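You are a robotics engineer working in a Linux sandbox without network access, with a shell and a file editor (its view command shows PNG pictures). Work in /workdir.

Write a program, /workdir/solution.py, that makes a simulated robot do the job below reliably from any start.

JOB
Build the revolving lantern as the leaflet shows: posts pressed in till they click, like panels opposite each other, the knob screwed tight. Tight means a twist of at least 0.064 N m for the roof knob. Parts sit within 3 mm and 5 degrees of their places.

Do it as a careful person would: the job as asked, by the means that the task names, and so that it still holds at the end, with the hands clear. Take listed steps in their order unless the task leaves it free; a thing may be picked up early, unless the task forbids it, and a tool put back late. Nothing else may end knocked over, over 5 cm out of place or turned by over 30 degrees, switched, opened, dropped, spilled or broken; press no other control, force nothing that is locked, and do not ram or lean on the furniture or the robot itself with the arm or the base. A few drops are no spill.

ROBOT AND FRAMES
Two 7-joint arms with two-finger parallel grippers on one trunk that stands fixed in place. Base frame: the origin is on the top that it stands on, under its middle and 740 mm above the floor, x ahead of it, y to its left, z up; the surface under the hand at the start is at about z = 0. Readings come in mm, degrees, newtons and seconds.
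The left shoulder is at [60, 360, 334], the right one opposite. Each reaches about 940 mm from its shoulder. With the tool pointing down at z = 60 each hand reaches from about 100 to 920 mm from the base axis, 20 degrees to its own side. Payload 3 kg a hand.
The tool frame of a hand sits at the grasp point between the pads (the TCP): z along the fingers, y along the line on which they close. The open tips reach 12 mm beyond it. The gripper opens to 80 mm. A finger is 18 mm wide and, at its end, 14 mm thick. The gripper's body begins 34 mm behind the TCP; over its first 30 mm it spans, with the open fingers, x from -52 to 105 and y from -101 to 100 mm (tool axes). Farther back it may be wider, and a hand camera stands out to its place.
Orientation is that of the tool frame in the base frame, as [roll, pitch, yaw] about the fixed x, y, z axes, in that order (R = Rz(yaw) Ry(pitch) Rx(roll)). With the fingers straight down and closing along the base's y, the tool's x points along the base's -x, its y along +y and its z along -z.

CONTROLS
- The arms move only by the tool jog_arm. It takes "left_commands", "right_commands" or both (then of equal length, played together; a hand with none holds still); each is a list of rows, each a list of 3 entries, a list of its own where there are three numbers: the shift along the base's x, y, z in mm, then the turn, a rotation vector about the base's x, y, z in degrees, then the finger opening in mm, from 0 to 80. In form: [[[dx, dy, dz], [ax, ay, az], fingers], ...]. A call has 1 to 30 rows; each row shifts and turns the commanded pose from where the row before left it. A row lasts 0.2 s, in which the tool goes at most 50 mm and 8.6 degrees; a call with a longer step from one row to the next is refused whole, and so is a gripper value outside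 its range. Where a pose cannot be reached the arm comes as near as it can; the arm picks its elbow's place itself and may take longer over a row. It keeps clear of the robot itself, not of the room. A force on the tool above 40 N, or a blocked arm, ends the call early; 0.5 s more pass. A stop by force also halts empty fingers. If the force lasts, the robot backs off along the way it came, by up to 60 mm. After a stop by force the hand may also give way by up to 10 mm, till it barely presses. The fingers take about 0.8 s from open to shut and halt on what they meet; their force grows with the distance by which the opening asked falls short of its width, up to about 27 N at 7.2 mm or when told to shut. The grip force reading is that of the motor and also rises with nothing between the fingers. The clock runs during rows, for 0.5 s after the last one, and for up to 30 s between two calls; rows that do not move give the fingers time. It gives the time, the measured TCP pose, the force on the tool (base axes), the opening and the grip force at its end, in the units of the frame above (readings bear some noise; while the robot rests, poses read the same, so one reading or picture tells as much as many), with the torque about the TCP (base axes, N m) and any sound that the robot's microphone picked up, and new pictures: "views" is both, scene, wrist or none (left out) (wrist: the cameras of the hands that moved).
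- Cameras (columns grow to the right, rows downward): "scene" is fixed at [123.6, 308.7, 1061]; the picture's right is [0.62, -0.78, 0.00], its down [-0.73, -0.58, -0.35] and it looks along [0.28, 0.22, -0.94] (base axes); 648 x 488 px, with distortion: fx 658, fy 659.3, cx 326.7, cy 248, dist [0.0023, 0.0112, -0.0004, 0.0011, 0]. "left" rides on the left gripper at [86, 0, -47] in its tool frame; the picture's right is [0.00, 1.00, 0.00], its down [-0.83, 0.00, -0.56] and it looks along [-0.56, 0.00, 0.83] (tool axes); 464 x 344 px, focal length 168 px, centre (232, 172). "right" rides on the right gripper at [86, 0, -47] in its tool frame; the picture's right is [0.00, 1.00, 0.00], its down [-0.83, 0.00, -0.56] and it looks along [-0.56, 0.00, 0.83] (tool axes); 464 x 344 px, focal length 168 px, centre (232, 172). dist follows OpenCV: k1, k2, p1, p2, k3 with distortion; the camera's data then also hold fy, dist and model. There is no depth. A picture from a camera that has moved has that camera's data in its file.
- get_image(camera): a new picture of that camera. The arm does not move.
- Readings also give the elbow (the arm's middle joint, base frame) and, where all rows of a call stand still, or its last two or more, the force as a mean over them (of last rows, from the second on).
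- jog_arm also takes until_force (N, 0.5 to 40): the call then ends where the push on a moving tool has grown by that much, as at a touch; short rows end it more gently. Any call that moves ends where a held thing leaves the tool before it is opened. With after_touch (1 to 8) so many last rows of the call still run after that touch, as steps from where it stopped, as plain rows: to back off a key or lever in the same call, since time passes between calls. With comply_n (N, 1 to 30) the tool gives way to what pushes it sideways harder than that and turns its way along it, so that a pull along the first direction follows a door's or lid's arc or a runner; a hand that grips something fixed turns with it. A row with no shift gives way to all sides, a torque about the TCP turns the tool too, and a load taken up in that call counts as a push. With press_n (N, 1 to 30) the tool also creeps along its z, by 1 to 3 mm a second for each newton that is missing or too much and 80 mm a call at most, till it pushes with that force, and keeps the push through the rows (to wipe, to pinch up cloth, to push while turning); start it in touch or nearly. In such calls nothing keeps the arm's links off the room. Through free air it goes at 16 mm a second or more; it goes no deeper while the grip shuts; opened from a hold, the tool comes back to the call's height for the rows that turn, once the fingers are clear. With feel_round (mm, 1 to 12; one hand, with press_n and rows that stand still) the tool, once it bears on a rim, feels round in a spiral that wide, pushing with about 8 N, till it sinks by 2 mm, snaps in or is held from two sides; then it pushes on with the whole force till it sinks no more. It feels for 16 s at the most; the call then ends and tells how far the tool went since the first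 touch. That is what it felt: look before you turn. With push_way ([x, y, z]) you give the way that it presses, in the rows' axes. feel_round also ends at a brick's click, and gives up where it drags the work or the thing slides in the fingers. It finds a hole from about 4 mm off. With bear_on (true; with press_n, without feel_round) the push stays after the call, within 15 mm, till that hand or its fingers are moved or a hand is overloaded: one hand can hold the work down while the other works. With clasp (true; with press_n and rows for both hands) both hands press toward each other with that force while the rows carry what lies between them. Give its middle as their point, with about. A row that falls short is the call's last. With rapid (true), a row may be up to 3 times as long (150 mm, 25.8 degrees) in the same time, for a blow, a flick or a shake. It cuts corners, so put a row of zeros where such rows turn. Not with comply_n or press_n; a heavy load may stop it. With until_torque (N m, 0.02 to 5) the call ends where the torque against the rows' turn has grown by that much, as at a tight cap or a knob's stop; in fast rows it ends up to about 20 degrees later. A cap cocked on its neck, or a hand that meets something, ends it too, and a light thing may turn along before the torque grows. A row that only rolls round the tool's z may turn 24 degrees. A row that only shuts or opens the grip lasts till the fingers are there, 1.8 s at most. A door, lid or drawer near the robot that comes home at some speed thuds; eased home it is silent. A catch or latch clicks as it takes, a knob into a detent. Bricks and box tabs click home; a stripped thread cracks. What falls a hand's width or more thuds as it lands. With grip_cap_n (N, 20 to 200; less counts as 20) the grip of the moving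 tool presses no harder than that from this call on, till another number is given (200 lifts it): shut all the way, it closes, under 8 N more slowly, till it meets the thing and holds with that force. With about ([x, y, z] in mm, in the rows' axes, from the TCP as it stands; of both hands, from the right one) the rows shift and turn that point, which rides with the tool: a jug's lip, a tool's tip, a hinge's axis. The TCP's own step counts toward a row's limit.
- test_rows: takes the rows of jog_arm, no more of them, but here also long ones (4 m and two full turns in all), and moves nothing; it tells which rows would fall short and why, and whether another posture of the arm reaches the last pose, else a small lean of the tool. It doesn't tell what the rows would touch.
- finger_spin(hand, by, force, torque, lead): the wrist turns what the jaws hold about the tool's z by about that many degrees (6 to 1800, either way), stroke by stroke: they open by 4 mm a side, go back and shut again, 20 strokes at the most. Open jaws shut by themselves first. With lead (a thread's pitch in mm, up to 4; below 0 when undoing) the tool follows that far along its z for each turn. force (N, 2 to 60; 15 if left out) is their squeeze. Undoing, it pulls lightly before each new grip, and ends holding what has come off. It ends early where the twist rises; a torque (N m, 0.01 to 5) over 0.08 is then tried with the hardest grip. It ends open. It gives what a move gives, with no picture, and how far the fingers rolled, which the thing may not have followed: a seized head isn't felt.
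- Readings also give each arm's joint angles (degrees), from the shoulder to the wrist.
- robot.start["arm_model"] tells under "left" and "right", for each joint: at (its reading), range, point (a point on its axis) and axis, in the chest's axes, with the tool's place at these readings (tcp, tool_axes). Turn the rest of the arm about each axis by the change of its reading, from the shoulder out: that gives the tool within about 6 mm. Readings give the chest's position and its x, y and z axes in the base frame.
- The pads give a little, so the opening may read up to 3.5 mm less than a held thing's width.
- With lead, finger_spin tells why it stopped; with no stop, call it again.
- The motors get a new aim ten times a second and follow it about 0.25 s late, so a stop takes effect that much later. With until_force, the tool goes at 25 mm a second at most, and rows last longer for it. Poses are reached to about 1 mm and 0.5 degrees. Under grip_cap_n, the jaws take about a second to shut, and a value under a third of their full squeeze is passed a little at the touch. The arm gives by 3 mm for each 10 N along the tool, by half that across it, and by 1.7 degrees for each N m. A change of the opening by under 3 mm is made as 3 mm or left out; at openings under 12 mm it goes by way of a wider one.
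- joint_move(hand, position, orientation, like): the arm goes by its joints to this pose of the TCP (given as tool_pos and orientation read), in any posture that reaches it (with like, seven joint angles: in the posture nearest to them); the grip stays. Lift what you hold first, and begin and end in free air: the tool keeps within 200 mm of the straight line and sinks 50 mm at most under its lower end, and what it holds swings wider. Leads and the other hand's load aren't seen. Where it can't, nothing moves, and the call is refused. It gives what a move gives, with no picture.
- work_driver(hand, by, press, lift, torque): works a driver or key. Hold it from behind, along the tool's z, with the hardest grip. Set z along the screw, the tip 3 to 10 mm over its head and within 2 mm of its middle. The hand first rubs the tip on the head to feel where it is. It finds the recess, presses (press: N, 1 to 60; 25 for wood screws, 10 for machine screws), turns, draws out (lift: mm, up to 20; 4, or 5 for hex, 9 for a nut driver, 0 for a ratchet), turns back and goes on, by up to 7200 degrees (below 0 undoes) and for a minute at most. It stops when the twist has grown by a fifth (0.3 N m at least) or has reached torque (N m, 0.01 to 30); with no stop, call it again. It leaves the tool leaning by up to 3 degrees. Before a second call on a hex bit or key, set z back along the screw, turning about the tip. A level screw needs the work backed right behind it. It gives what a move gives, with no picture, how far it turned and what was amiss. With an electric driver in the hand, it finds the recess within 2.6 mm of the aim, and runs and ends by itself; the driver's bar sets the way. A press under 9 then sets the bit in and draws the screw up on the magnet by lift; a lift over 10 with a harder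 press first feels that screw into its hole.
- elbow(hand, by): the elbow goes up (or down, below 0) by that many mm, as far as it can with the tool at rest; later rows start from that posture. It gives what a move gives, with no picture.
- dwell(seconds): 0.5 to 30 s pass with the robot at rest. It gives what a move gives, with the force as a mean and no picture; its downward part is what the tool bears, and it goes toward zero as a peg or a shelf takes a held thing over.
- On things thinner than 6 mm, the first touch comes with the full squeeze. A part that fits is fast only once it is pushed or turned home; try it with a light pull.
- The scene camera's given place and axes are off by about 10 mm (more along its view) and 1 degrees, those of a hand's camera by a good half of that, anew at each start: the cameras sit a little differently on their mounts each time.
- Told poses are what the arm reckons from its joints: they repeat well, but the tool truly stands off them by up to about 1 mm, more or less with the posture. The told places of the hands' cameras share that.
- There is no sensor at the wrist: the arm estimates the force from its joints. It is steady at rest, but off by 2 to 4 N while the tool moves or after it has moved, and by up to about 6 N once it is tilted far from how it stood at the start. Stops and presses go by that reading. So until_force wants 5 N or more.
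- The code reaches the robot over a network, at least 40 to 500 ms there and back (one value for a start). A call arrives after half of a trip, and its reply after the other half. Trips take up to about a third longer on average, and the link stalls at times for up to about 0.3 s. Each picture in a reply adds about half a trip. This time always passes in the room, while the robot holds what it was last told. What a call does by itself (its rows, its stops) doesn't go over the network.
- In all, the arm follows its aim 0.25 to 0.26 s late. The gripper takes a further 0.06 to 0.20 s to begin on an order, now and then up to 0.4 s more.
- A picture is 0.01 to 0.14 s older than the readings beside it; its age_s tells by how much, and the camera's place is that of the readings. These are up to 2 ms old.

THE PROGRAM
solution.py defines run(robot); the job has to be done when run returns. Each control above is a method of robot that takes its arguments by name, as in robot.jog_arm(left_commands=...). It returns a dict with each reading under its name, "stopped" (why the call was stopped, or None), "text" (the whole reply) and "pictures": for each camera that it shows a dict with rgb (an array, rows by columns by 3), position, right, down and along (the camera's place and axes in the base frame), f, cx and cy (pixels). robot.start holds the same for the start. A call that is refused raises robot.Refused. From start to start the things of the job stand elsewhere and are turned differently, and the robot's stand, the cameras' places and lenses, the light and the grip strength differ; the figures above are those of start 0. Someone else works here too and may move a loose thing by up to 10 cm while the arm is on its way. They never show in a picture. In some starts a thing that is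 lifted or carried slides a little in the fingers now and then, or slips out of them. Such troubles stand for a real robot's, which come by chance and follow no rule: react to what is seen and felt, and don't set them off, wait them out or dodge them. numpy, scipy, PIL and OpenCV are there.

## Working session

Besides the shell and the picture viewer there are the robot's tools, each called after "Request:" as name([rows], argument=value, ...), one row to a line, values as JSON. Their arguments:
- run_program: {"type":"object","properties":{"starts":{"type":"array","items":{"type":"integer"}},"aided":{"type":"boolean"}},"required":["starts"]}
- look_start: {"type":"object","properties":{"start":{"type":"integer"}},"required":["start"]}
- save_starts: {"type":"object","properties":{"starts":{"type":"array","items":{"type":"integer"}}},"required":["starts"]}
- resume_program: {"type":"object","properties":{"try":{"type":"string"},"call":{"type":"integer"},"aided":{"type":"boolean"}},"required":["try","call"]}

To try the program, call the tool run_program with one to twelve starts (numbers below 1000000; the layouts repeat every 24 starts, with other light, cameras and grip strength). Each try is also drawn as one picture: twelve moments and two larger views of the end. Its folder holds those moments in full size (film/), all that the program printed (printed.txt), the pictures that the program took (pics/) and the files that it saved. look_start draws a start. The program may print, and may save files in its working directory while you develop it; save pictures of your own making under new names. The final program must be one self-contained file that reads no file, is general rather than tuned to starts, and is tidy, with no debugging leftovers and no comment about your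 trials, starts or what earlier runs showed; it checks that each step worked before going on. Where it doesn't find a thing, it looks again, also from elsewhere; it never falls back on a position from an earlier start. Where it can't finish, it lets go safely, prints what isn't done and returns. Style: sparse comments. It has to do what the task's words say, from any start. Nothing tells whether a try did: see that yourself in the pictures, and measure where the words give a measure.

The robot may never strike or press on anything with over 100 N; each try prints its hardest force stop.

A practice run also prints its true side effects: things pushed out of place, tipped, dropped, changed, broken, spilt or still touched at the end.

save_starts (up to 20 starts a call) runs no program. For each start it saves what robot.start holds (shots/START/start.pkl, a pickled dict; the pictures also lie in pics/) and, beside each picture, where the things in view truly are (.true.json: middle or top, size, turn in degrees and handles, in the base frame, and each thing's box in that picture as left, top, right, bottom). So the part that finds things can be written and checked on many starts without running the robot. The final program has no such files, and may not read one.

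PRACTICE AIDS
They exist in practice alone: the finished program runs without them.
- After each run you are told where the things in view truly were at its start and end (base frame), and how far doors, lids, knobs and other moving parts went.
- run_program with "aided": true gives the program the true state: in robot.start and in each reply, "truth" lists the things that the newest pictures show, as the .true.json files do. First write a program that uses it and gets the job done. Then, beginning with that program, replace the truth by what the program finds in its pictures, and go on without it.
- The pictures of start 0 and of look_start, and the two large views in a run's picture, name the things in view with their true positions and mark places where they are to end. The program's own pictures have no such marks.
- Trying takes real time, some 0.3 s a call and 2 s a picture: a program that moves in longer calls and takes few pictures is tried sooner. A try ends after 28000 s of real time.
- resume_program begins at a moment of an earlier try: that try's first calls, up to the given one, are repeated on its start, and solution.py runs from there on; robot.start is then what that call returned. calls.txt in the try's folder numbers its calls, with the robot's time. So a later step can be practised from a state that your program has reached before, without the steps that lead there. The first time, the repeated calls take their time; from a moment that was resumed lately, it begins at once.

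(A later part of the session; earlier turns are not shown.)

```bash
cd /workdir; cat src/a_geom.py src/b_vision.py src/c_parts.py
```

```text
"""Builds the revolving lantern with two arms, guided by the hand cameras and by touch."""
import itertools

import cv2
import numpy as np
from scipy.spatial.transform import Rotation

UP = np.array([0.0, 0.0, 1.0])
HANDS = ("left", "right")


# ---------------------------------------------------------------- geometry

def turn(vector):
    return Rotation.from_rotvec(np.radians(np.asarray(vector, float))).as_matrix()


def turn_of(matrix):
    return np.degrees(Rotation.from_matrix(matrix[:3, :3]).as_rotvec())


def pose(position=(0, 0, 0), rotation=None):
    result = np.eye(4)
    result[:3, 3] = position
    if rotation is not None:
        result[:3, :3] = rotation
    return result


def flat(x=0.0, y=0.0, z=0.0, yaw=0.0):
    return pose((x, y, z), turn((0, 0, yaw)))


def nudge(six):
    return pose(six[:3], turn(six[3:6]))


def moved(frame, shift):
    return pose(frame[:3, 3] + shift, frame[:3, :3])


def swayed(frame, six, pivot=(0, 0, 0)):
    """The frame shifted and turned along the room's axes, about a point of its own."""
    axes = turn(six[3:6]) @ frame[:3, :3]
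    return pose(apply(frame, pivot) + six[:3] - axes @ pivot, axes)


def inverse(frame):
    return pose(-frame[:3, :3].T @ frame[:3, 3], frame[:3, :3].T)


def apply(frame, points):
    return np.asarray(points, float) @ frame[:3, :3].T + frame[:3, 3]


def unit(vectors):
    vectors = np.asarray(vectors, float)
    return vectors / np.maximum(np.linalg.norm(vectors, axis=-1, keepdims=True), 1e-9)


def wrap(angle, period=360.0):
    return (angle + period / 2) % period - period / 2


def yaw_of(frame):
    return np.degrees(np.arctan2(frame[1, 0], frame[0, 0]))


def lean_of(frame):
    return np.degrees(np.arccos(np.clip(frame[2, 2], -1, 1)))


def downward(yaw, tilt=0.0):
    """Tool axes with the hand camera facing `yaw` and the fingers tipped that way by `tilt`."""
    return turn((0, 0, yaw)) @ turn((0, -tilt, 0)) @ np.diag([-1.0, 1.0, -1.0])


def apart(a, b):
    return np.linalg.norm(a[:3, 3] - b[:3, 3])


# ---------------------------------------------------------------- pictures and edge fitting

# How the log colour changes across an edge, towards its marked side.
ANY, DARK, LIGHT, RED, GREEN, BRASS, WHITE = range(7)
CONTRASTS = np.array([(0, 0, 0), (-0.33, -0.33, -0.33), (0.33, 0.33, 0.33), (1, -1, 0),
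                      (-1, 1, 0), (0.5, 0.5, -1), (-1, 0, 1)])


class View:
    def __init__(self, picture, hand, tool, gap):
        self.rgb = np.asarray(picture["rgb"], np.float32)
        axes = np.column_stack([picture["right"], picture["down"], picture["along"]])
        self.told = pose(picture["position"], Rotation.from_matrix(axes).as_matrix())
        self.camera = self.told
        self.focal = np.array([picture["f"], picture.get("fy", picture["f"])], float)
        self.centre = np.array([picture["cx"], picture["cy"]], float) - 0.5
        self.dist = np.asarray(picture.get("dist", np.zeros(5)), float)
        self.hand, self.tool, self.gap, self.fingers = hand, tool, gap, fingers(gap)

    def project(self, points, camera=None):
        local = apply(inverse(self.camera if camera is None else camera), points)
        xy = local[..., :2] / np.maximum(local[..., 2:], 1e-3)
        r2 = np.minimum((xy ** 2).sum(-1, keepdims=True), 4.0)
        return xy * (1 + r2 * (self.dist[0] + r2 * self.dist[1])) * self.focal + self.centre

    def inside(self, pixels, margin=2.0):
        size = np.array(self.rgb.shape[1::-1]) - 1
        return ((pixels >= margin) & (pixels <= size - margin)).all(-1)

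    def sample(self, pixels, image=None):
        grid = np.clip(pixels, -10, 2000).astype(np.float32)
        image = self.rgb if image is None else image
        return cv2.remap(image, grid, None, cv2.INTER_LINEAR, borderMode=cv2.BORDER_REPLICATE)


class Shape:
    """A rigid part: sampled edges, turned surfaces and the convex solids that hide things."""

    def __init__(self):
        self.edges = np.zeros((0, 10))
        self.cones = []
        self.solids = []

    def add(self, points, along, side, kind):
        rows = [np.broadcast_to(part, points.shape) for part in (points, along, side)]
        self.edges = np.vstack([self.edges, np.column_stack(rows + [np.full(len(points), kind)])])

    def line(self, a, b, side=(0, 0, 0), kind=ANY, count=12):
        a, b = np.asarray(a, float), np.asarray(b, float)
        self.add(a + np.linspace(0.14, 0.86, count)[:, None] * (b - a) if count < 6 else
                 a + np.linspace(0.05, 0.95, count)[:, None] * (b - a), unit(b - a), side, kind)

    def square(self, half, z, kind=ANY, count=16, at=(0, 0), inward=True):
        for k in range(4):
            frame = flat(*at, z, 90 * k)
            a, b = apply(frame, [(half, -half, 0), (half, half, 0)])
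            self.line(a, b, frame[:3, 0] * (-1 if inward else 1), kind, count)

    def ring(self, radius, z, kind=ANY, count=24, at=(0, 0), side=None):
        angle = np.arange(count) * 2 * np.pi / count
        out = np.column_stack([np.cos(angle), np.sin(angle), 0 * angle])
        self.add(out * radius + (*at, z), np.cross(UP, out), -out if side is None else side, kind)

    def block(self, low, high, frame=np.eye(4)):
        normals = np.vstack([frame[:3, :3].T, -frame[:3, :3].T])
        self.solids.append((normals, np.concatenate([high, np.negative(low)]) + normals @ frame[:3, 3]))

    def cone(self, r0, z0, r1, z1, kind=ANY, count=6, at=(0, 0), sides=12):
        angle = np.arange(sides) * 2 * np.pi / sides
        slope = (r1 - r0) / (z1 - z0)
        normals = np.column_stack([np.cos(angle), np.sin(angle), np.full(sides, -slope)])
        shrink = np.cos(np.pi / sides) if sides > 4 else 1.0
        offsets = (r0 - slope * z0) - (1 - shrink) * max(r0, r1) + normals[:, :2] @ at
        scale = np.hypot(1, slope)
        self.solids.append((np.vstack([normals / scale, UP, -UP]), np.append(offsets / scale, [z1, -z0])))
        if count:
            self.cones.append((r0, z0, r1, z1, kind, count, np.array([*at, 0.0])))

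    def outline(self, eye):
        """All edges as seen from `eye`, the outlines of the turned surfaces included."""
        rows = [self.edges]
        for r0, z0, r1, z1, kind, count, at in self.cones:
            d = eye - at
            cosine = (r0 + (r1 - r0) * (d[2] - z0) / (z1 - z0)) / max(np.hypot(d[0], d[1]), 1e-6)
            for sign in (-1, 1):
                angle = np.arctan2(d[1], d[0]) + sign * np.arccos(np.clip(cosine, -1, 1))
                out = np.array([np.cos(angle), np.sin(angle), 0.0])
                a, b = at + out * r0 + UP * z0, at + out * r1 + UP * z1
                block = np.zeros((count, 10))
                block[:, :3] = a + np.linspace(0.15, 0.85, count)[:, None] * (b - a)
                block[:, 3:6] = unit(b - a) if abs(cosine) < 0.95 else 0.0
                block[:, 6:9], block[:, 9] = -out, kind
                rows.append(block)
        return np.vstack(rows)

    def hides(self, frame, eye, points, grow=-0.3):
        back = inverse(frame)
        eye, points = apply(back, eye), apply(back, points)
        hidden = np.zeros(len(points), bool)
        for normals, offsets in self.solids:
            room = offsets + grow - normals @ eye
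            rate = (points - eye) @ normals.T
            cross = room / np.where(np.abs(rate) < 1e-9, 1e-9, rate)
            enter = np.where(rate < 0, cross, 0).max(1)
            leave = np.where(rate >= 0, cross, 1).min(1)
            hidden |= np.maximum(enter, 0) < np.minimum(leave, 1)
        return hidden


def fingers(gap):
    shape = Shape()
    for side in (-1, 1):
        for inner, outer, z0, z1 in ((1, 14, -6, 9.5), (8, 22, -16, -6), (10, 27, -70, -16)):
            ys = sorted([side * (gap / 2 + inner), side * (gap / 2 + outer)])
            shape.block((-9, ys[0], z0), (9, ys[1], z1))
    shape.block((-30, -105, -90), (30, 105, -36))
    return shape


def pads(gap):
    """The edges of the open fingers' ends."""
    shape = Shape()
    for side in (-1, 1):
        y = side * (gap / 2 + 9.1)
        shape.line((9, y, -5), (9, y, 9), (0, side, 0), LIGHT, 12)
        shape.line((9, y - side * 8, 9.45), (9, y - side, 9.45), (0, 0, -1), DARK, 8)
    return shape


class Sight:
    """The edges of one part that one picture should show."""

    def __init__(self, view, camera, shape, frame, others=()):
        self.view = view
        eye = camera[:3, 3]
        edges = shape.outline(apply(inverse(frame), eye))
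        points = apply(frame, edges[:, :3])
        pixels = view.project(points, camera)
        along = view.project(apply(frame, edges[:, :3] + 0.1 * edges[:, 3:6]), camera) - pixels
        side = view.project(apply(frame, edges[:, :3] + 0.1 * edges[:, 6:9]), camera) - pixels
        depth = (points - eye) @ camera[:3, 2]
        keep = view.inside(pixels, 3) & (depth > 20)
        keep &= np.linalg.norm(along, axis=1) * depth > 0.015 * view.focal[0]
        keep &= ~shape.hides(frame, eye, points)
        for other, where in others:
            keep &= ~other.hides(where, eye, points - 2.0 * unit(points - eye), 0.7)
        if shape.solids:
            keep &= ~view.fingers.hides(view.tool, eye, points - 2.0 * unit(points - eye), 0.6)
        normal = unit(along[:, ::-1] * (1, -1))
        normal *= np.where((normal * side).sum(1) < 0, -1, 1)[:, None]
        self.keep, self.points, self.pixels = keep, edges[keep, :3], pixels[keep]
        self.normal, self.kinds = normal[keep], edges[keep, 9].astype(int)

    def profile(self, reach):
        """Edge strength across each edge point, in half pixels out to `reach`."""
        steps = np.arange(-2 * reach - 4, 2 * reach + 5) * 0.5
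        line = self.pixels[:, None] + steps[None, :, None] * self.normal[:, None]
        tangent = self.normal[:, None, ::-1] * (1, -1)
        colours = sum(self.view.sample(line + k * tangent) for k in (-0.8, 0, 0.8)) / 3
        slope = np.linalg.norm(colours[:, 5:-3] + colours[:, 6:-2] - colours[:, 3:-5] - colours[:, 2:-6], axis=2)
        change = np.log(colours[:, 7:-1] + 12) - np.log(colours[:, 1:-7] + 12)
        agree = np.einsum("nkc,nc->nk", change, CONTRASTS[self.kinds])
        gate = np.where(self.kinds[:, None] == ANY, 1.0, np.clip((agree - 0.01) / 0.07, 0, 1))
        gate = gate * self.view.inside(line[:, 4:-4], 1)
        return slope / 2, gate

    def measure(self, reach):
        """Up to three picture edges for each point: offsets along its normal, and weights."""
        slope, gate = self.profile(reach)
        left, mid, right = slope[:, :-2], slope[:, 1:-1], slope[:, 2:]
        near = cv2.dilate(slope.astype(np.float32), np.ones((1, 7), np.uint8))[:, 1:-1]
        worth = np.where((mid >= left) & (mid > right) & (mid > 0.55 * near), mid * gate[:, 1:-1], 0)
        where = np.arange(mid.shape[1]) + 1 + 0.5 * (left - right) / np.minimum(left - 2 * mid + right, -1e-6)
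        best = np.argsort(-worth, axis=1)[:, :3]
        worth = np.take_along_axis(worth, best, 1)
        self.offsets = np.take_along_axis(where, best, 1) * 0.5 - reach
        self.weights = np.clip((worth - 6) / 22, 0, 1) * (worth > 0.3 * worth[:, :1])


def fit(layout, spread, reaches=(6, 4, 2, 2), start=None):
    """Fits the parameters of `layout` to the pictures; gives them, the share of edges met and their doubt."""
    spread = np.asarray(spread, float)
    x = np.zeros(len(spread)) if start is None else np.array(start, float)
    share, doubt = 0.0, spread
    for reach in reaches:
        sights = [Sight(*entry) for entry in layout(x)]
        if sum(len(s.points) for s in sights) < 8:
            return x, 0.0, spread
        used = [i for i, s in enumerate(sights) if len(s.points)]
        for i in used:
            sights[i].measure(reach)

        def shifts(values):
            entries = layout(values)
            return np.concatenate([
                ((sights[i].view.project(apply(entries[i][3], sights[i].points), entries[i][1])
                  - sights[i].pixels) * sights[i].normal).sum(1) for i in used])

        slopes = np.column_stack([shifts(x + step) / 0.01 for step in np.eye(len(x)) * 0.01])
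        offsets = np.vstack([sights[i].offsets for i in used])
        weights = np.vstack([sights[i].weights for i in used])
        change = np.zeros(len(x))
        for width in np.geomspace(reach * 0.6, reach * 0.25, 5):
            miss = offsets - (slopes @ change)[:, None]
            votes = weights * np.exp(-0.5 * (miss / width) ** 2)
            pick = votes.argmax(1)[:, None]
            weight = np.take_along_axis(votes, pick, 1)[:, 0] / 0.6 ** 2
            normal = slopes.T @ (slopes * weight[:, None]) + np.diag(spread ** -2.0)
            target = np.take_along_axis(offsets, pick, 1)[:, 0]
            change = np.linalg.solve(normal, slopes.T @ (weight * target) - x / spread ** 2)
        x = x + change
        share = float(((np.abs(miss) < 0.9) & (weights > 0.15)).any(1).mean())
        doubt = np.sqrt(np.diag(np.linalg.inv(normal)))
    return x, share, doubt


# ---------------------------------------------------------------- the kit (mm; each part's origin is its foot)

BASE_TOP, SOCKET = 22.0, 54.0
CORNERS = [(SOCKET, SOCKET), (-SOCKET, SOCKET), (-SOCKET, -SOCKET), (SOCKET, -SOCKET)]
RACK_PITCH, PANEL_PITCH = 45.0, 40.0


def base_shape():
    shape = Shape()
    shape.square(68, 22, ANY, 20)
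    shape.square(70, 0, RED, 10)
    shape.ring(18.6, 22, ANY, 24)
    for corner in CORNERS:
        shape.square(5.6, 22, DARK, 4, corner)
    shape.block((-68, -68, 0), (68, 68, 22))
    shape.block((-70, -70, 0), (70, 70, 4))
    return shape


def lamp_shape():
    shape = Shape()
    shape.cone(18, 0, 18, 21.6, WHITE, 6)
    shape.ring(17.9, 21.6, LIGHT, 32)
    shape.ring(18, 0, WHITE, 24)
    shape.ring(5.2, 21.6, DARK, 16)
    return shape


def spindle_shape():
    shape = Shape()
    for r0, z0, r1, z1, count in ((3, 1.5, 3, 21, 5), (6.8, 23, 6.8, 36, 5), (6.8, 36, 5, 41.1, 2), (2.9, 42, 2.9, 85, 14),
                                  (5.35, 85, 5.35, 88.3, 0), (2, 88.3, 2, 99.2, 4), (2, 99.2, 0.6, 104, 2)):
        shape.cone(r0, z0, r1, z1, BRASS, count)
    shape.ring(5.35, 88.3, ANY, 12)
    shape.ring(5, 41.1, ANY, 10)
    shape.ring(6.8, 23.2, BRASS, 12)
    return shape


def drum_shape():
    shape = Shape()
    shape.cone(28, 0.2, 28, 49.8, ANY, 8)
    shape.cone(21, 50, 21, 55, count=0)
    shape.cone(6, 55, 6, 58, count=0)
    shape.ring(28, 49.8, LIGHT, 32)
    shape.ring(28, 0.2, ANY, 32, side=UP)
    shape.ring(6.05, 58, ANY, 16)
    shape.ring(2.1, 58, DARK, 8)
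    return shape


def post_shape():
    shape = Shape()
    for k in range(4):
        x, y = flat(yaw=90 * k)[:3, :2].T
        for side in (-y, y):
            groove, corner = 9.05 * x + 2.05 * side, 9.05 * (x + side)
            mouth = 7.8 * x + 3.7 * side + 122.9 * UP
            shape.line(groove + 21 * UP, groove + 119.8 * UP, -side, DARK, 12)
            shape.line(groove + 13 * UP, corner + 13 * UP, count=3)
            shape.line(groove + 119.8 * UP, corner + 119.8 * UP, count=3)
            shape.line(mouth, 7.8 * (x + side) + 122.9 * UP, count=3)
            shape.line(groove + 119.8 * UP, mouth, count=2)
            shape.line(mouth, mouth - 3.4 * x, -side, DARK, 3)
        shape.line(9.05 * (x + y) + 119.8 * UP, 7.8 * (x + y) + 122.9 * UP, count=2)
        shape.line(9.05 * (x + y) + 13 * UP, 9.05 * (x + y) + 119.8 * UP, count=12)
        shape.line(4.5 * (x - y), 4.5 * (x + y), count=4)
        shape.line(5.5 * (x + y) + 2 * UP, 5.5 * (x + y) + 13 * UP, count=3)
        shape.block((3.4, 3.4, 119.8), (8, 8, 122.9), flat(yaw=90 * k))
    shape.block((-9, -9, 13), (9, 9, 119.8))
    shape.block((-4.5, -4.5, 0), (4.5, 4.5, 13))
    shape.cone(4.15, 122.9, 4.15, 133.7, ANY, 4)
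    shape.cone(4.15, 133.7, 2.25, 137, ANY, 2)
    shape.ring(2.25, 137, ANY, 10)
    return shape


def panel_shape():
    shape = Shape()
    for y in (-1.5, 1.5):
        corners = [(-49, y, 0), (49, y, 0), (49, y, 108), (-49, y, 108)]
        for a, b in zip(corners, corners[1:] + corners[:1]):
            shape.line(a, b, count=14)
    for x, z in itertools.product((-49, 49), (0, 108)):
        shape.line((x, -1.5, z), (x, 1.5, z), count=3)
    shape.block((-49, -1.5, 0), (49, 1.5, 108))
    return shape


def frame_shape():
    shape = Shape()
    for z, count in ((11, 20), (0, 10)):
        shape.square(68, z, ANY if z else RED, count)
        shape.square(40, z, ANY if z else RED, count * 2 // 3, inward=False)
    for k, corner in enumerate(CORNERS):
        shape.ring(4.45, 11, ANY, 10, corner)
        shape.block((40, -68, 0), (68, 68, 11), flat(yaw=90 * k))
    return shape


def roof_shape():
    shape = Shape()
    shape.square(66, 17, ANY, 20)
    shape.square(66, 13, GREEN, 10)
    shape.block((-66, -66, 13), (66, 66, 17))
    shape.block((-39, -39, 0), (39, 39, 13))
    shape.cone(66, 17, 40, 24, count=0, sides=4)
    shape.cone(40, 24, 9, 43, count=0, sides=4)
    shape.cone(10.9, 44, 10.9, 61, ANY, 4)
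    shape.ring(10.9, 61, ANY, 20)
    shape.cone(2.8, 61, 2.8, 71, BRASS, 3)
    shape.ring(2.1, 72, ANY, 8)
    return shape


def knob_shape():
    shape = Shape()
    for r0, z0, r1, z1, count in ((13, 0, 12.8, 17, 8), (12, 17.3, 5.5, 21, 2), (5.5, 21, 7.7, 27, 3),
                                  (7.7, 27, 4.7, 32, 3), (4.7, 32, 0.6, 36, 3)):
        shape.cone(r0, z0, r1, z1, BRASS, count)
    shape.ring(13, 0, ANY, 24)
    shape.ring(12.3, 17.3, ANY, 24)
    shape.ring(3.2, 0, DARK, 10)
    return shape


def slab_shape(x, y, height):
    shape = Shape()
    for z in (0, height):
        corners = [(-x, -y, z), (x, -y, z), (x, y, z), (-x, y, z)]
        for a, b in zip(corners, corners[1:] + corners[:1]):
            shape.line(a, b, count=int(np.linalg.norm(np.subtract(a, b)) / 10) + 2)
    shape.block((-x, -y, 0), (x, y, height))
    return shape


SHAPES = {"base": base_shape(), "lamp": lamp_shape(), "spindle": spindle_shape(), "drum": drum_shape(),
          "post": post_shape(), "panel": panel_shape(), "frame": frame_shape(), "roof": roof_shape(),
          "knob": knob_shape(), "rack": slab_shape(112, 22, 19), "stand": slab_shape(30, 80, 22)}


# The share of its edges that a picture shows of a thing whose place is right.
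FAIR = {"base": 0.7, "lamp": 0.7, "spindle": 0.7, "drum": 0.62, "post": 0.68, "panel": 0.68, "frame": 0.7,
        "roof": 0.62, "knob": 0.62}


class Thing:
    def __init__(self, kind, frame, colour=None):
        self.kind, self.frame, self.colour = kind, frame, colour
        self.shape = SHAPES[kind]
        self.seat = None

    @property
    def place(self):
        return self.frame[:3, 3]


def refine(kind, frame, views, others, shift, reaches):
    """Fits a thing that rests near `frame` to the views."""
    slim = kind in ("post", "panel", "spindle")
    pivot = (0, 0, 14) if kind == "knob" else (0, 0, 0)
    spread = (shift, shift, 0.5, 1.5 if slim else 0.05, 1.5 if slim else 0.05, 10.0 if kind == "knob" else max(shift, 1))

    def layout(x):
        return [(view, view.camera, SHAPES[kind], swayed(frame, x, pivot), others) for view in views]

    x, share, _ = fit(layout, spread, reaches)
    if slim and shift > 1.5:
        along = np.append(unit((frame - views[-1].camera)[:2, 3]), np.zeros(4))
        tries = [fit(layout, spread, (2, 2, 2), x + step * along) for step in (-4, -2, 2, 4)]
        x, share, _ = max([(x, share + 0.01, None)] + tries, key=lambda entry: entry[1])
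    return x, share, layout
```

```bash
cd /workdir; cat src/d_arm.py src/e_space.py
```

```text
# ---------------------------------------------------------------- arms

MOUNT = np.array([86.0, 0.0, -47.0])
MOUNT_AXES = turn((0, -34.24, 0)) @ turn((0, 0, 90))
HAND_CORNERS = np.array([(x, y, z) for z in (-42, -85) for x, y in
                         ((110, 0), (-54, 0), (22, 102), (22, -102), (-22, 102), (-22, -102))])


class Failed(Exception):
    pass


class Arm:
    def __init__(self, robot, hand):
        self.robot, self.hand, self.reading = robot, hand, robot.start
        model = robot.start["arm_model"][hand]
        self.axes = unit(model["axis"])
        self.points = np.array(model["point"]) + robot.start["chest position"]
        self.rest = np.array(model["at"])
        self.limits = np.array(model["range"])
        axes = Rotation.from_matrix(np.transpose(model["tool_axes"])).as_matrix()
        self.rest_tool = pose(np.add(model["tcp"], robot.start["chest position"]), axes)
        self.shoulder = self.points[0]
        self.sense = np.sign(self.axes[0, 2])
        self.opening = 80.0
        self.refusal = None
        self.lens = np.zeros(6)

    @property
    def tool(self):
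        angles = self.reading[self.hand + "_orientation"]
        return pose(self.reading[self.hand + "_tool_pos"], Rotation.from_euler("xyz", angles, degrees=True).as_matrix())

    @property
    def gap(self):
        return self.reading[self.hand + "_finger_gap"]

    @property
    def force(self):
        return np.array(self.reading[self.hand + "_wrist_force"])

    @property
    def joints(self):
        return np.array(self.reading[self.hand + "_joint angles"])

    @property
    def heard(self):
        return any(word in line for line in self.reading["text"].split("\n") if line.startswith("heard")
                   for word in ("snap", "click"))

    def chain(self, joints):
        """Tool poses and each joint's axis and point, for many sets of joint angles."""
        frames = np.tile(np.eye(4), (len(joints), 1, 1))
        axes, points = [], []
        for axis, point, angle in zip(self.axes, self.points, np.radians(joints - self.rest).T):
            axes.append(frames[:, :3, :3] @ axis)
            points.append(frames[:, :3, :3] @ point + frames[:, :3, 3])
            link = np.tile(np.eye(4), (len(joints), 1, 1))
            link[:, :3, :3] = Rotation.from_rotvec(angle[:, None] * axis).as_matrix()
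            link[:, :3, 3] = point - link[:, :3, :3] @ point
            frames = frames @ link
        return frames @ self.rest_tool, np.stack(axes, 1), np.stack(points, 1)

    def bearing(self, position):
        offset = np.asarray(position)[..., :2] - self.shoulder[:2]
        return np.degrees(np.arctan2(offset[..., 1], offset[..., 0])), np.linalg.norm(offset, axis=-1)

    def solve(self, tools):
        """Elbow-up joint angles for many tool poses, and how far each falls short."""
        tools = np.asarray(tools)
        heading = self.bearing(tools[:, :3, 3] - 200 * tools[:, :3, 2])[0]
        yaw = np.degrees(np.arctan2(-tools[:, 0, 1], tools[:, 1, 1]))
        joints = np.tile([0.0, 15.0, 0.0, 115.0, 0.0, 50.0, 0.0], (len(tools), 1))
        joints[:, 0] = self.sense * heading
        joints[:, 6] = wrap(self.sense * (heading - yaw) + 45) - 45
        for _ in range(30):
            reached, axes, points = self.chain(joints)
            twist = Rotation.from_matrix(tools[:, :3, :3] @ reached[:, :3, :3].transpose(0, 2, 1)).as_rotvec()
            error = np.hstack([(tools - reached)[:, :3, 3], 300 * twist])
            slopes = np.concatenate([np.cross(axes, reached[:, None, :3, 3] - points), 300 * axes], 2)
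            slopes[:, 2] = 0
            step = np.linalg.solve(slopes @ slopes.transpose(0, 2, 1) + 150 * np.eye(7), slopes @ error[..., None])[..., 0]
            joints += np.degrees(step) / np.maximum(1, np.abs(step).max(1, keepdims=True) / 0.3)
            joints[:, 3] = np.clip(joints[:, 3], 30, 200)
        return joints, np.linalg.norm(error, axis=1)

    def strain(self, tools):
        """Zero for an easy pose; grows near the arm's limits and the robot's body, and is 20 or more beyond them."""
        tools = np.asarray(tools)
        joints, short = self.solve(tools)
        low = np.array([-140, -180, -1, 50, -80, -10, -180]) - joints
        high = joints - np.array([140, 75, 1, 360, 80, 150, 90])
        over = np.maximum(np.maximum(low, high), 0) / np.array([15, 20, 1, 16, 50, 18, 15])
        wrist = tools[:, :3, 3] - 210 * tools[:, :3, 2]
        corners = HAND_CORNERS @ tools[:, :3, :3].transpose(0, 2, 1) + tools[:, None, :3, 3]
        near = [(350 - np.linalg.norm(wrist - self.shoulder, axis=1)) / 72,
                (np.where(corners[..., 2] < 160, 106, 85) - self.bearing(corners)[1]).max(1) / 18]
        column = self.shoulder[:2] * (1, -1)
        near.append((210 - np.linalg.norm(wrist[:, :2] - column, axis=1)) / 26)
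        near.append((130 - np.linalg.norm(corners[..., :2] - column, axis=2).min(1)) / 20)
        near.append((85 - np.linalg.norm(corners[..., :2], axis=2).min(1)) / 30)
        over = np.column_stack([over, np.maximum(np.transpose(near), 0)])
        return (over ** 2).sum(1) * 2.5 + 20 * (over > 1.25).any(1) + np.minimum(short / 2, 50) * (short > 2)

    def rows(self, tools, start=None, step=45.0, swing=8.0):
        rows, last = [], self.tool if start is None else start
        for tool in tools:
            shift, twist = (tool - last)[:3, 3], turn_of(tool[:3, :3] @ last[:3, :3].T)
            count = int(max(1, np.ceil(np.linalg.norm(shift) / step), np.ceil(np.linalg.norm(twist) / swing)))
            rows += [[(shift / count).tolist(), (twist / count).tolist(), float(self.opening)]] * count
            last = tool
        return rows

    def rest_rows(self, count):
        return [[[0.0] * 3, [0.0] * 3, float(self.opening)]] * count

    def call(self, name, **arguments):
        self.reading = getattr(self.robot, name)(**arguments)
        return self.reading

    def jog(self, rows, look=False, **options):
        """Plays the rows; true if all of them ran without a stop."""
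        for first in range(0, len(rows), 30):
            if look and first + 30 >= len(rows):
                options["views"] = "wrist"
            self.call("jog_arm", **{self.hand + "_commands": rows[first:first + 30]}, **options)
            if self.reading["stopped"] or "out of reach" in self.reading["text"]:
                return False
        return True

    def go(self, *tools, step=45.0, swing=8.0, rest=0, look=False, **options):
        return self.jog(self.rows(tools, None, step, swing) + self.rest_rows(rest + look), look, **options)

    def grip(self, opening, **options):
        self.opening = float(np.clip(opening, 0, 80))
        return self.jog(self.rest_rows(2), **options)

    def view(self):
        picture = self.reading.get("pictures", {}).get(self.hand)
        if picture is None:
            picture = self.robot.get_image(camera=self.hand)["pictures"][self.hand]
        view = View(picture, self.hand, self.tool, self.gap)
        view.told = pose(apply(self.tool, MOUNT), view.told[:3, :3])
        view.camera = view.told @ nudge(self.lens)
        return view

    def route(self, start, goal, height):
        """Up, round the shoulder at a safe radius without unwinding the wrist, and down."""
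        (a0, r0), (a1, r1) = self.bearing(start[:3, 3]), self.bearing(goal[:3, 3])
        yaws, leans = [], []
        for tool, angle in ((start, a0), (goal, a1)):
            yaw = np.degrees(np.arctan2(-tool[0, 1], tool[1, 1]))
            yaws.append(angle - self.sense * (wrap(self.sense * (angle - yaw) + 45) - 45))
            leans.append(turn_of(downward(yaw).T @ tool[:3, :3]))
        z0, z1 = max(start[2, 3], height), max(goal[2, 3], height)
        count = int(max(1, np.ceil(abs(a1 - a0) / 20), np.ceil(abs(yaws[1] - yaws[0]) / 40)))
        tools = []
        for t in np.linspace(0, 1, count + 1):
            angle, radius = np.radians(a0 + t * (a1 - a0)), r0 + t * (r1 - r0)
            radius += max(0, 380 - radius) * min(1, 2.5 * min(t, 1 - t)) * min(1, abs(a1 - a0) / 40)
            x, y = self.shoulder[:2] + radius * np.array([np.cos(angle), np.sin(angle)])
            axes = downward(yaws[0] + t * (yaws[1] - yaws[0])) @ turn(leans[0] + t * (leans[1] - leans[0]))
            tools.append(pose((x, y, z0 + t * (z1 - z0)), axes))
        return tools[int(z0 == start[2, 3]):] + ([goal] if z1 > goal[2, 3] else [])

    def reaches(self, tools):
        try:
            reply = self.robot.test_rows(**{self.hand + "_commands": self.rows(tools, None, 2000, 170)})
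        except self.robot.Refused:
            return False
        self.refusal = reply["text"][:200]
        return "every row is in reach" in reply["text"]

    def raise_elbow(self):
        _, _, points = self.chain(np.vstack([self.joints, self.solve([self.tool])[0]]))
        if np.linalg.norm(points[0, 3] - points[1, 3]) > 70 and points[1, 3, 2] > points[0, 3, 2] + 3:
            self.call("elbow", hand=self.hand, by=float(points[1, 3, 2] - points[0, 3, 2]))


# ---------------------------------------------------------------- free space

CELL = 4.0
GRID = np.stack(np.meshgrid(np.arange(-120, 800, CELL), np.arange(-480, 1000, CELL), indexing="ij"), -1)


def lift(points, z):
    return np.concatenate([points, np.full(points.shape[:-1] + (1,), float(z))], -1)


def cells(points):
    index = np.round((points[..., :2] - GRID[0, 0]) / CELL).astype(int)
    return np.clip(index[..., 0], 0, GRID.shape[0] - 1), np.clip(index[..., 1], 0, GRID.shape[1] - 1)


def disc(radius):
    size = 2 * int(round(radius / CELL)) + 1
    return cv2.getStructuringElement(cv2.MORPH_ELLIPSE, (size, size))


def box_points(low, high, pitch=7.0):
    axes = [np.linspace(a, b, int(np.ceil((b - a) / pitch)) + 1) for a, b in zip(low, high)]
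    points = np.stack(np.meshgrid(*axes), -1).reshape(-1, 3)
    return points[(np.isclose(points, low) | np.isclose(points, high)).any(1)]


HAND_BODY = np.vstack([box_points((-23, -103, -100), (23, 103, -33), 9), box_points((-54, -18, -88), (-24, 18, -40)),
                       box_points((72, -15, -88), (111, 15, -44)), box_points((24, -5, -100), (76, 5, -70), 10),
                       box_points((-45, -45, -220), (45, 45, -108), 16), box_points((-75, -75, -160), (75, 75, -122), 25)])


def finger_points(gap):
    one = np.vstack([box_points((-9, gap / 2, -12), (9, gap / 2 + 16, 12)),
                     box_points((-10, gap / 2 + 8, -33), (10, gap / 2 + 27, -24))])
    return np.vstack([one, one * (1, -1, 1)])


def height_map(things):
    heights = np.zeros(GRID.shape[:2], np.float32)
    for shape, frame in things:
        (i0, i1), (j0, j1) = cells(frame[:3, 3] + np.array([[-150], [150]]))
        local = apply(inverse(frame), lift(GRID[i0:i1, j0:j1], 0))
        for normals, offsets in shape.solids:
            rate = normals @ frame[2, :3]
            room = offsets + 0.5 * CELL * np.sqrt(np.maximum(1 - rate ** 2, 0)) - local @ normals.T
            cross = room / np.where(np.abs(rate) < 1e-6, 1e-6, rate)
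            top = np.where(rate > -1e-6, cross, 1e4).min(-1)
            foot = np.where(rate > -1e-6, -1e4, cross).max(-1)
            heights[i0:i1, j0:j1] = np.maximum(heights[i0:i1, j0:j1], np.where(top > foot, top, 0))
    return heights


class Space:
    """Tells how near a hand comes to what stands on the table."""

    MARGINS = ((0, 60.0), (4, 5.0), (8, 1.5), (16, 0.6), (28, 0.25))

    def __init__(self, heights, clutter):
        self.levels = [cv2.dilate(heights, disc(margin)) for margin, _ in self.MARGINS]
        self.clutter = cv2.dilate(clutter, disc(8))

    def cost(self, arm, tools, gap, carried=np.zeros((0, 3))):
        tools = np.asarray(tools)
        points = np.vstack([HAND_BODY, finger_points(gap), carried])
        world = points @ tools[:, :3, :3].transpose(0, 2, 1) + tools[:, None, :3, 3]
        wrist = arm.chain(arm.solve(tools)[0])[2][:, 5]
        ball = 68 * unit(box_points((-1, -1, -1), (1, 1, 0), 0.4))
        world = np.concatenate([wrist[:, None] + ball, world], 1)
        body = np.arange(world.shape[1]) < len(ball) + len(HAND_BODY)
        where, z = cells(world), world[..., 2]
        cost = np.minimum((z < self.clutter[where]).sum(1) / 12.0, 12.0)
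        for (margin, price), heights in zip(self.MARGINS, self.levels):
            cost += price * (z < heights[where] + np.where(body, min(2 + margin / 2, 7), -4)).any(1)
        return cost
```

```bash
cd /workdir; cat src/g_handle.py
```

```text
# ---------------------------------------------------------------- handling

class Load:
    """A thing in the fingers, with its frame in the tool's."""

    def __init__(self, arm, thing, held):
        self.arm, self.thing, self.gap = arm, thing, arm.gap
        self.held = self.origin = held

    @property
    def frame(self):
        return self.arm.tool @ self.held


class Lost(Failed):
    def __init__(self, thing, how):
        super().__init__("the %s %s" % (thing.kind, how))
        self.thing = thing


# Grasp points in the part's frame (the surest first), its width there, the opening to come with, the hand's tilts,
# and the yaws at which the part looks alike.
ROUND, SQUARE = np.arange(0, 360, 10), np.arange(0, 360, 90)
GRIPS = {"lamp": ([(0, 0, 21)], 36, 54, (0, -12, 12, -24, -34, -42, -47), ROUND),
         "spindle": ([(0, 0, 76), (0, 0, 102.5)], 6, 26, (0, -12, 12, -24, -34, -44), ROUND),
         "drum": ([(0, 0, 39)], 56, 76, (0, -12, 12), ROUND),
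         "post": ([(0, 0, 108), (0, 0, 114)], 18, 36, (0, -10, 10, -20, -35), SQUARE),
         "panel": ([(0, 0, 91), (0, 0, 101)], 3, 18, (0, -10, 10, -20), (0, 180)),
         "frame": ([(0, 54, 12.3)], 28, 48, (0, -10, 10, -20, -32), SQUARE),
         "roof": ([(0, 0, 55.5)], 22, 42, (0, -10, 10, -20), SQUARE),
         "knob": ([(0, 0, 13)], 26, 44, (0,), ROUND)}


def tip_depth(tilt):
    return 12 * np.cos(np.radians(tilt)) + 9 * abs(np.sin(np.radians(tilt)))


def grasps(kind):
    """Tool poses in the part's frame, each with its price."""
    points, _, _, tilts, _ = GRIPS[kind]
    yaws = {"frame": (0, 180), "roof": (0, 15, -15, 30, -30)}.get(kind, (0,))
    for (rank, point), tilt, yaw in itertools.product(enumerate(points), tilts, yaws):
        shift = np.zeros(3)
        if kind in ("lamp", "frame", "roof") or (kind == "spindle" and rank):
            shift[[0, 2]] = -(10 if kind == "lamp" else 6) * np.sin(np.radians(tilt)), tip_depth(tilt) - 12
        yield pose(point + turn((0, 0, yaw)) @ shift, downward(yaw, tilt)), 3 * rank + abs(tilt) / 12 + abs(wrap(yaw, 180)) / 30


def raised(tool, rise, slant):
    """The pose `rise` further up a way that starts straight and then leans by `slant`."""
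    return moved(tool, rise * UP + np.clip(rise - 18, 0, 90) * slant)


class Handler:
    def __init__(self, robot):
        self.robot = robot
        self.arms = [Arm(robot, hand) for hand in HANDS]
        self.things, self.base, self.active, self.load = [], None, None, None
        self.clutter = np.zeros(GRID.shape[:2], np.float32)

    def note(self, *words, **data):
        pass

    def space(self, *without):
        return Space(height_map([(t.shape, t.frame) for t in self.things if t not in without]), self.clutter)

    def around(self, position, *without, radius=260):
        return [(t.shape, t.frame) for t in self.things
                if t not in without and np.linalg.norm(t.place[:2] - position[:2]) < radius]

    def polar(self, arm, bearing, radius, z, tilt=0.0):
        return pose(arm.shoulder * (1, 1, 0) + turn((0, 0, bearing)) @ (radius, 0, z), downward(bearing, tilt))

    def travel(self, arm, goal, height=260.0, look=False):
        route = arm.route(arm.tool, goal, height)
        arm.go(*route[:-1] if len(route) > 1 and route[-1][2, 3] < route[-2][2, 3] - 1 else route)
        self.check_load()
        arm.raise_elbow()
        self.settle(arm, goal, look)

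    def settle(self, arm, goal, look=False, step=35.0):
        for _ in range(3):
            arm.go(goal, step=step, rest=1, look=look)
            self.check_load()
            if apart(arm.tool, goal) < 3:
                return
            if arm.reading["stopped"]:
                break
        self.note("short", arm=arm)
        raise Failed("the %s hand could not get to %s" % (arm.hand, goal[:3, 3].round()))

    def park(self, arm):
        self.travel(arm, self.polar(arm, 155 if arm.hand == "left" else -60, 480, 360, -30), 360)

    def use(self, arm):
        if self.active not in (None, arm):
            self.park(self.active)
        self.active = arm

    def rate(self, arm, tools, gap, space, top, carried=None):
        """The price of coming down to each tool pose from the height `top`, and the slant of the best way."""
        tools = np.array(tools)
        own = arm.strain(tools)
        fair = np.flatnonzero(own < 20)
        prices, slants = own + 80.0, np.zeros((len(tools), 3))
        if not len(fair):
            return prices, slants
        cost = np.zeros(len(tools))
        cost[fair] = space.cost(arm, tools[fair], gap)
        bearing, radius = self.arms[0].bearing(tools[:, :3, 3])
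        for side in (None, 0, 65, -65):
            which = fair if side is None else fair[(radius[fair] < 290) & (cost[fair] < 50) & (carried is not None)]
            if not len(which):
                break
            angle = np.radians(bearing[which] + (side or 0))
            slant = np.column_stack([np.cos(angle), np.sin(angle), 0 * angle]) * (0.0 if side is None else 0.9)
            rises = (45, 100, 200) if side is None else (18, 45, 75, 108, 200)
            way = np.array([raised(tools[k], np.clip(top - tools[k, 2, 3], 0, rise), lean)
                            for rise in rises for k, lean in zip(which, slant)])
            strain = np.maximum(own[which], arm.strain(way).reshape(len(rises), -1).max(0))
            price = strain + 60 * (strain >= 20) + cost[which]
            if side is not None:
                passing = space.cost(arm, way, gap, carried).reshape(len(rises), -1).max(0)
                price += 0.8 + np.maximum(passing - cost[which], 0)
            better = price < prices[which]
            prices[which[better]], slants[which[better]] = price[better], slant[better]
        return prices, slants

    def calibrate(self, arm):
        """Finds how the hand camera sits on its mount, from three close looks at the base."""
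        base, space, views = self.base, self.space(), []
        bearing = arm.bearing(base.place)[0]
        arm.opening = 80.0
        for side in (-80, 30, 140):
            options = list(itertools.product((0, -20, 20, -40, 40), (0, -12, -24, 12, -36), (165, 200, 240)))
            tools = []
            for offset, tilt, distance in options:
                axes = downward(bearing + arm.sense * (side + offset), tilt)
                tools.append(pose(apply(base.frame, (0, 0, BASE_TOP)) - axes @ (distance * MOUNT_AXES[:, 2] + MOUNT), axes))
            price = self.rate(arm, tools, 80, space, 200)[0] + np.abs(np.add(options, (0, 6, -165))) @ (1 / 40, 1 / 30, 1 / 50)
            for k in np.argsort(price)[:25]:
                if price[k] < 20 and arm.reaches(arm.route(arm.tool, tools[k], 200)):
                    self.travel(arm, tools[k], 200, look=True)
                    views.append(arm.view())
                    break
        others = self.around(base.place, base)

        def layout(x):
            frame = swayed(base.frame, np.array([x[6], x[7], 0, 0, 0, x[8]]))
            return [(view, view.told @ nudge(x[:6]), base.shape, frame, others) for view in views]

        x, share, _ = fit(layout, (8, 8, 8, 1, 1, 1, 8, 8, 4), (20, 14, 10, 6, 4, 2, 2))
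        self.note("lens", arm.hand, x, share, entries=layout(x))
        if share < 0.6 or len(views) < 2:
            raise Failed("the %s camera could not be set by the base" % arm.hand)
        arm.lens, base.frame = x[:6], layout(x)[0][3]

    def refit(self, thing, views, shift=3.0, reaches=(6, 4, 2, 2), frame=None):
        """The share of the thing's edges that the views show near where it was, and its frame there."""
        frame = thing.frame if frame is None else frame
        x, share, layout = refine(thing.kind, frame, views, self.around(frame[:3, 3], thing), shift, reaches)
        self.note("refit", thing.kind, x, share, entries=layout(x))
        return share, layout(x)[0][3]

    def refit_lantern(self, views, shift=2.0, reaches=(5, 3, 2, 2)):
        held = [self.load.thing] if self.load else []
        parts = [self.base] + [t for t in self.things if t.seat is not None and t not in held
                               and t.kind in ("post", "panel", "frame", "roof")]
        others = self.around(self.base.place, *parts, *held) + [(t.shape, self.load.frame) for t in held]
        hiders = [others + [(t.shape, t.frame) for t in parts if t is not part] for part in parts]

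        def layout(x):
            frame = swayed(self.base.frame, x)
            return [(view, view.camera, part.shape, frame if part is self.base else frame @ part.seat, hider)
                    for view in views for part, hider in zip(parts, hiders)]

        x, share, doubt = fit(layout, (shift, shift, 0.5, 0.05, 0.05, shift), reaches)
        self.note("lantern", x, share, entries=layout(x))
        return share, swayed(self.base.frame, x)

    def place_lantern(self, frame):
        self.base.frame = flat(*frame[:3, 3], yaw_of(frame))
        for part in self.things:
            if part.seat is not None:
                part.frame = self.base.frame @ part.seat

    def refit_held(self, load, view):
        """Measures how the thing lies in the fingers; gives the share of its edges that were met."""
        thing = load.thing
        others = self.around(view.tool[:3, 3], thing)
        spin = 2.0 if thing.kind == "roof" else 0.4
        swing = 0.3 if thing.kind in ("post", "panel", "spindle") else 0.8

        def layout(x, origin):
            return [(view, view.camera, thing.shape, view.tool @ nudge(x) @ origin, others)]

        def attempt(origin, spread):
            x, share, _ = fit(lambda x: layout(x, origin), spread, (4, 3, 2, 2))
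            return share, x, origin

        share, x, origin = attempt(load.origin, (0.7, 0.3, 0.7, swing, 1.0, spin))
        if share > 0:
            down = -view.tool[2, :3] * (1, 0, 1)
            tries = [attempt(nudge([*(slide * down), 0, pitch, 0]) @ load.origin, (2, 0.3, 2, 2 * swing, 2, spin))
                     for slide, pitch in itertools.product((0, 3, 6, 10, 14, 18, -4), (0, -5, 5))]
            best = max(tries, key=lambda entry: entry[0])
            if best[0] > max(share + 0.04, FAIR[thing.kind] - 0.12):
                share, x, origin = best
                self.note("SLID", (nudge(x) @ origin @ inverse(load.origin))[:3, 3], turn_of(nudge(x) @ origin @ inverse(load.origin)))
                load.origin = nudge(x) @ origin
        self.note("held", thing.kind, x, share, entries=layout(x, origin))
        if share > FAIR[thing.kind] - 0.15:
            load.held = nudge(x) @ origin
        return share

    def plan(self, thing, seats):
        """Ways to take the thing and bring it to one of the frames `seats`, the cheapest first."""
        _, width, opening, _, alike = GRIPS[thing.kind]
        space, plans = self.space(thing), []
        for arm, (grasp, price) in itertools.product(self.arms, grasps(thing.kind)):
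            holds = [flat(yaw=yaw) @ grasp for yaw in alike]
            top = 170 + grasp[2, 3]
            carried = apply(inverse(grasp), thing.shape.outline(np.array([500.0, 0, 0]))[::3, :3])
            take, slants = self.rate(arm, [thing.frame @ hold for hold in holds], opening, space, top, carried)
            if take.min() > 60:
                continue
            give, _ = self.rate(arm, [seat @ hold for seat in seats for hold in holds], width + 12, space, top)
            for i, j in itertools.product(np.argsort(take)[:3], np.argsort(give)[:2]):
                spin = holds[j % len(holds)] @ inverse(holds[i])
                total = price + take[i] + give[j] + 0.2 * (arm is not self.active)
                plans.append((total, arm, holds[i], slants[i], j // len(holds), spin))
        return sorted(plans, key=lambda entry: entry[0])

    def feasible(self, arm, grasp, slant, goal, top):
        """Asks the robot whether it reaches all the way down to the grasp and on to the goal."""
        self.use(arm)
        way = [raised(grasp, rise, slant) for rise in (max(top - grasp[2, 3], 130), 108, 55, 18)]
        return arm.reaches(arm.route(arm.tool, way[0], 200) + way[1:] + [grasp] + way[::-1] + arm.route(way[0], goal, top))

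    def choose(self, thing, seats):
        for price, arm, hold, slant, index, spin in self.plan(thing, seats)[:70]:
            if price > 55:
                break
            if self.feasible(arm, thing.frame @ hold, slant, seats[index] @ spin @ hold, 170 + hold[2, 3]):
                self.note("==", thing.kind, arm.hand, price, "tilt", 180 - lean_of(hold), slant[:2], index)
                return arm, hold, slant, index, spin
            self.note("  no", arm.hand, price, 180 - lean_of(hold), arm.refusal)
        raise Failed("no way to bring the %s to its place" % thing.kind)

    def take(self, arm, thing, hold, slant, top, opening=None):
        """Comes down on the thing with two looks at it, grips it and lifts the hand to the height `top`."""
        arm.opening = float(opening or GRIPS[thing.kind][2])
        views, planned = [], thing.frame
        self.travel(arm, raised(thing.frame @ hold, max(top - (thing.frame @ hold)[2, 3], 130), slant), 200)
        for rise, reaches in ((108, (8, 5, 3, 2)), (55, (5, 3, 2, 2))):
            self.settle(arm, raised(thing.frame @ hold, rise, slant), look=True)
            views.append(arm.view())
            share, frame = self.refit(thing, views, reaches=reaches)
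            if share < FAIR[thing.kind] - 0.15 or apart(frame, planned) > 12:
                arm.go(raised(thing.frame @ hold, 108, slant), raised(thing.frame @ hold, 170, slant))
                raise Lost(thing, "is not where it was")
            thing.frame = frame
        grasp = thing.frame @ hold
        arm.go(raised(grasp, 26, slant), step=15)
        arm.go(raised(grasp, 18, slant), grasp, step=9, rest=1, until_force=9)
        self.note("down", (inverse(grasp) @ arm.tool)[:3, 3], arm=arm)
        held = inverse(arm.tool) @ thing.frame
        arm.grip(GRIPS[thing.kind][1] - 5 if thing.kind == "drum" else 0)
        self.note("shut", arm=arm)
        held[1, 3] -= apply(held, hold[:3, 3])[1]
        self.load, grasp = Load(arm, thing, held), arm.tool
        try:
            self.check_load()
            arm.go(raised(grasp, 18, slant), raised(grasp, 26, slant), step=6)
            self.check_load()
            arm.go(raised(grasp, 108, slant), raised(grasp, max(top - grasp[2, 3], 109), slant), step=30)
            self.check_load()
        except Lost:
            arm.opening = float(GRIPS[thing.kind][2])
            rises = [rise for rise in (18, 108, 170) if rise > arm.tool[2, 3] - grasp[2, 3]]
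            arm.go(arm.tool, *[raised(grasp, rise, slant) for rise in rises], step=30)
            raise
        return self.load

    def check_load(self):
        load = self.load
        if load and load.arm.gap < max(1.2, min(load.gap - 2.5, 0.7 * load.gap, GRIPS[load.thing.kind][1] - 4) if load.thing.kind != "drum" else load.gap - 1.5):
            self.load = None
            self.note("LOST", load.thing.kind, arm=load.arm)
            load.thing.frame = flat(*load.frame[:2, 3])
            raise Lost(load.thing, "is not in the fingers")

    def release(self, rise=60.0):
        load, self.load = self.load, None
        arm, load.thing.frame = load.arm, load.frame
        arm.grip(load.gap + 14)
        arm.go(moved(arm.tool, rise * UP), step=15, look=True)
```

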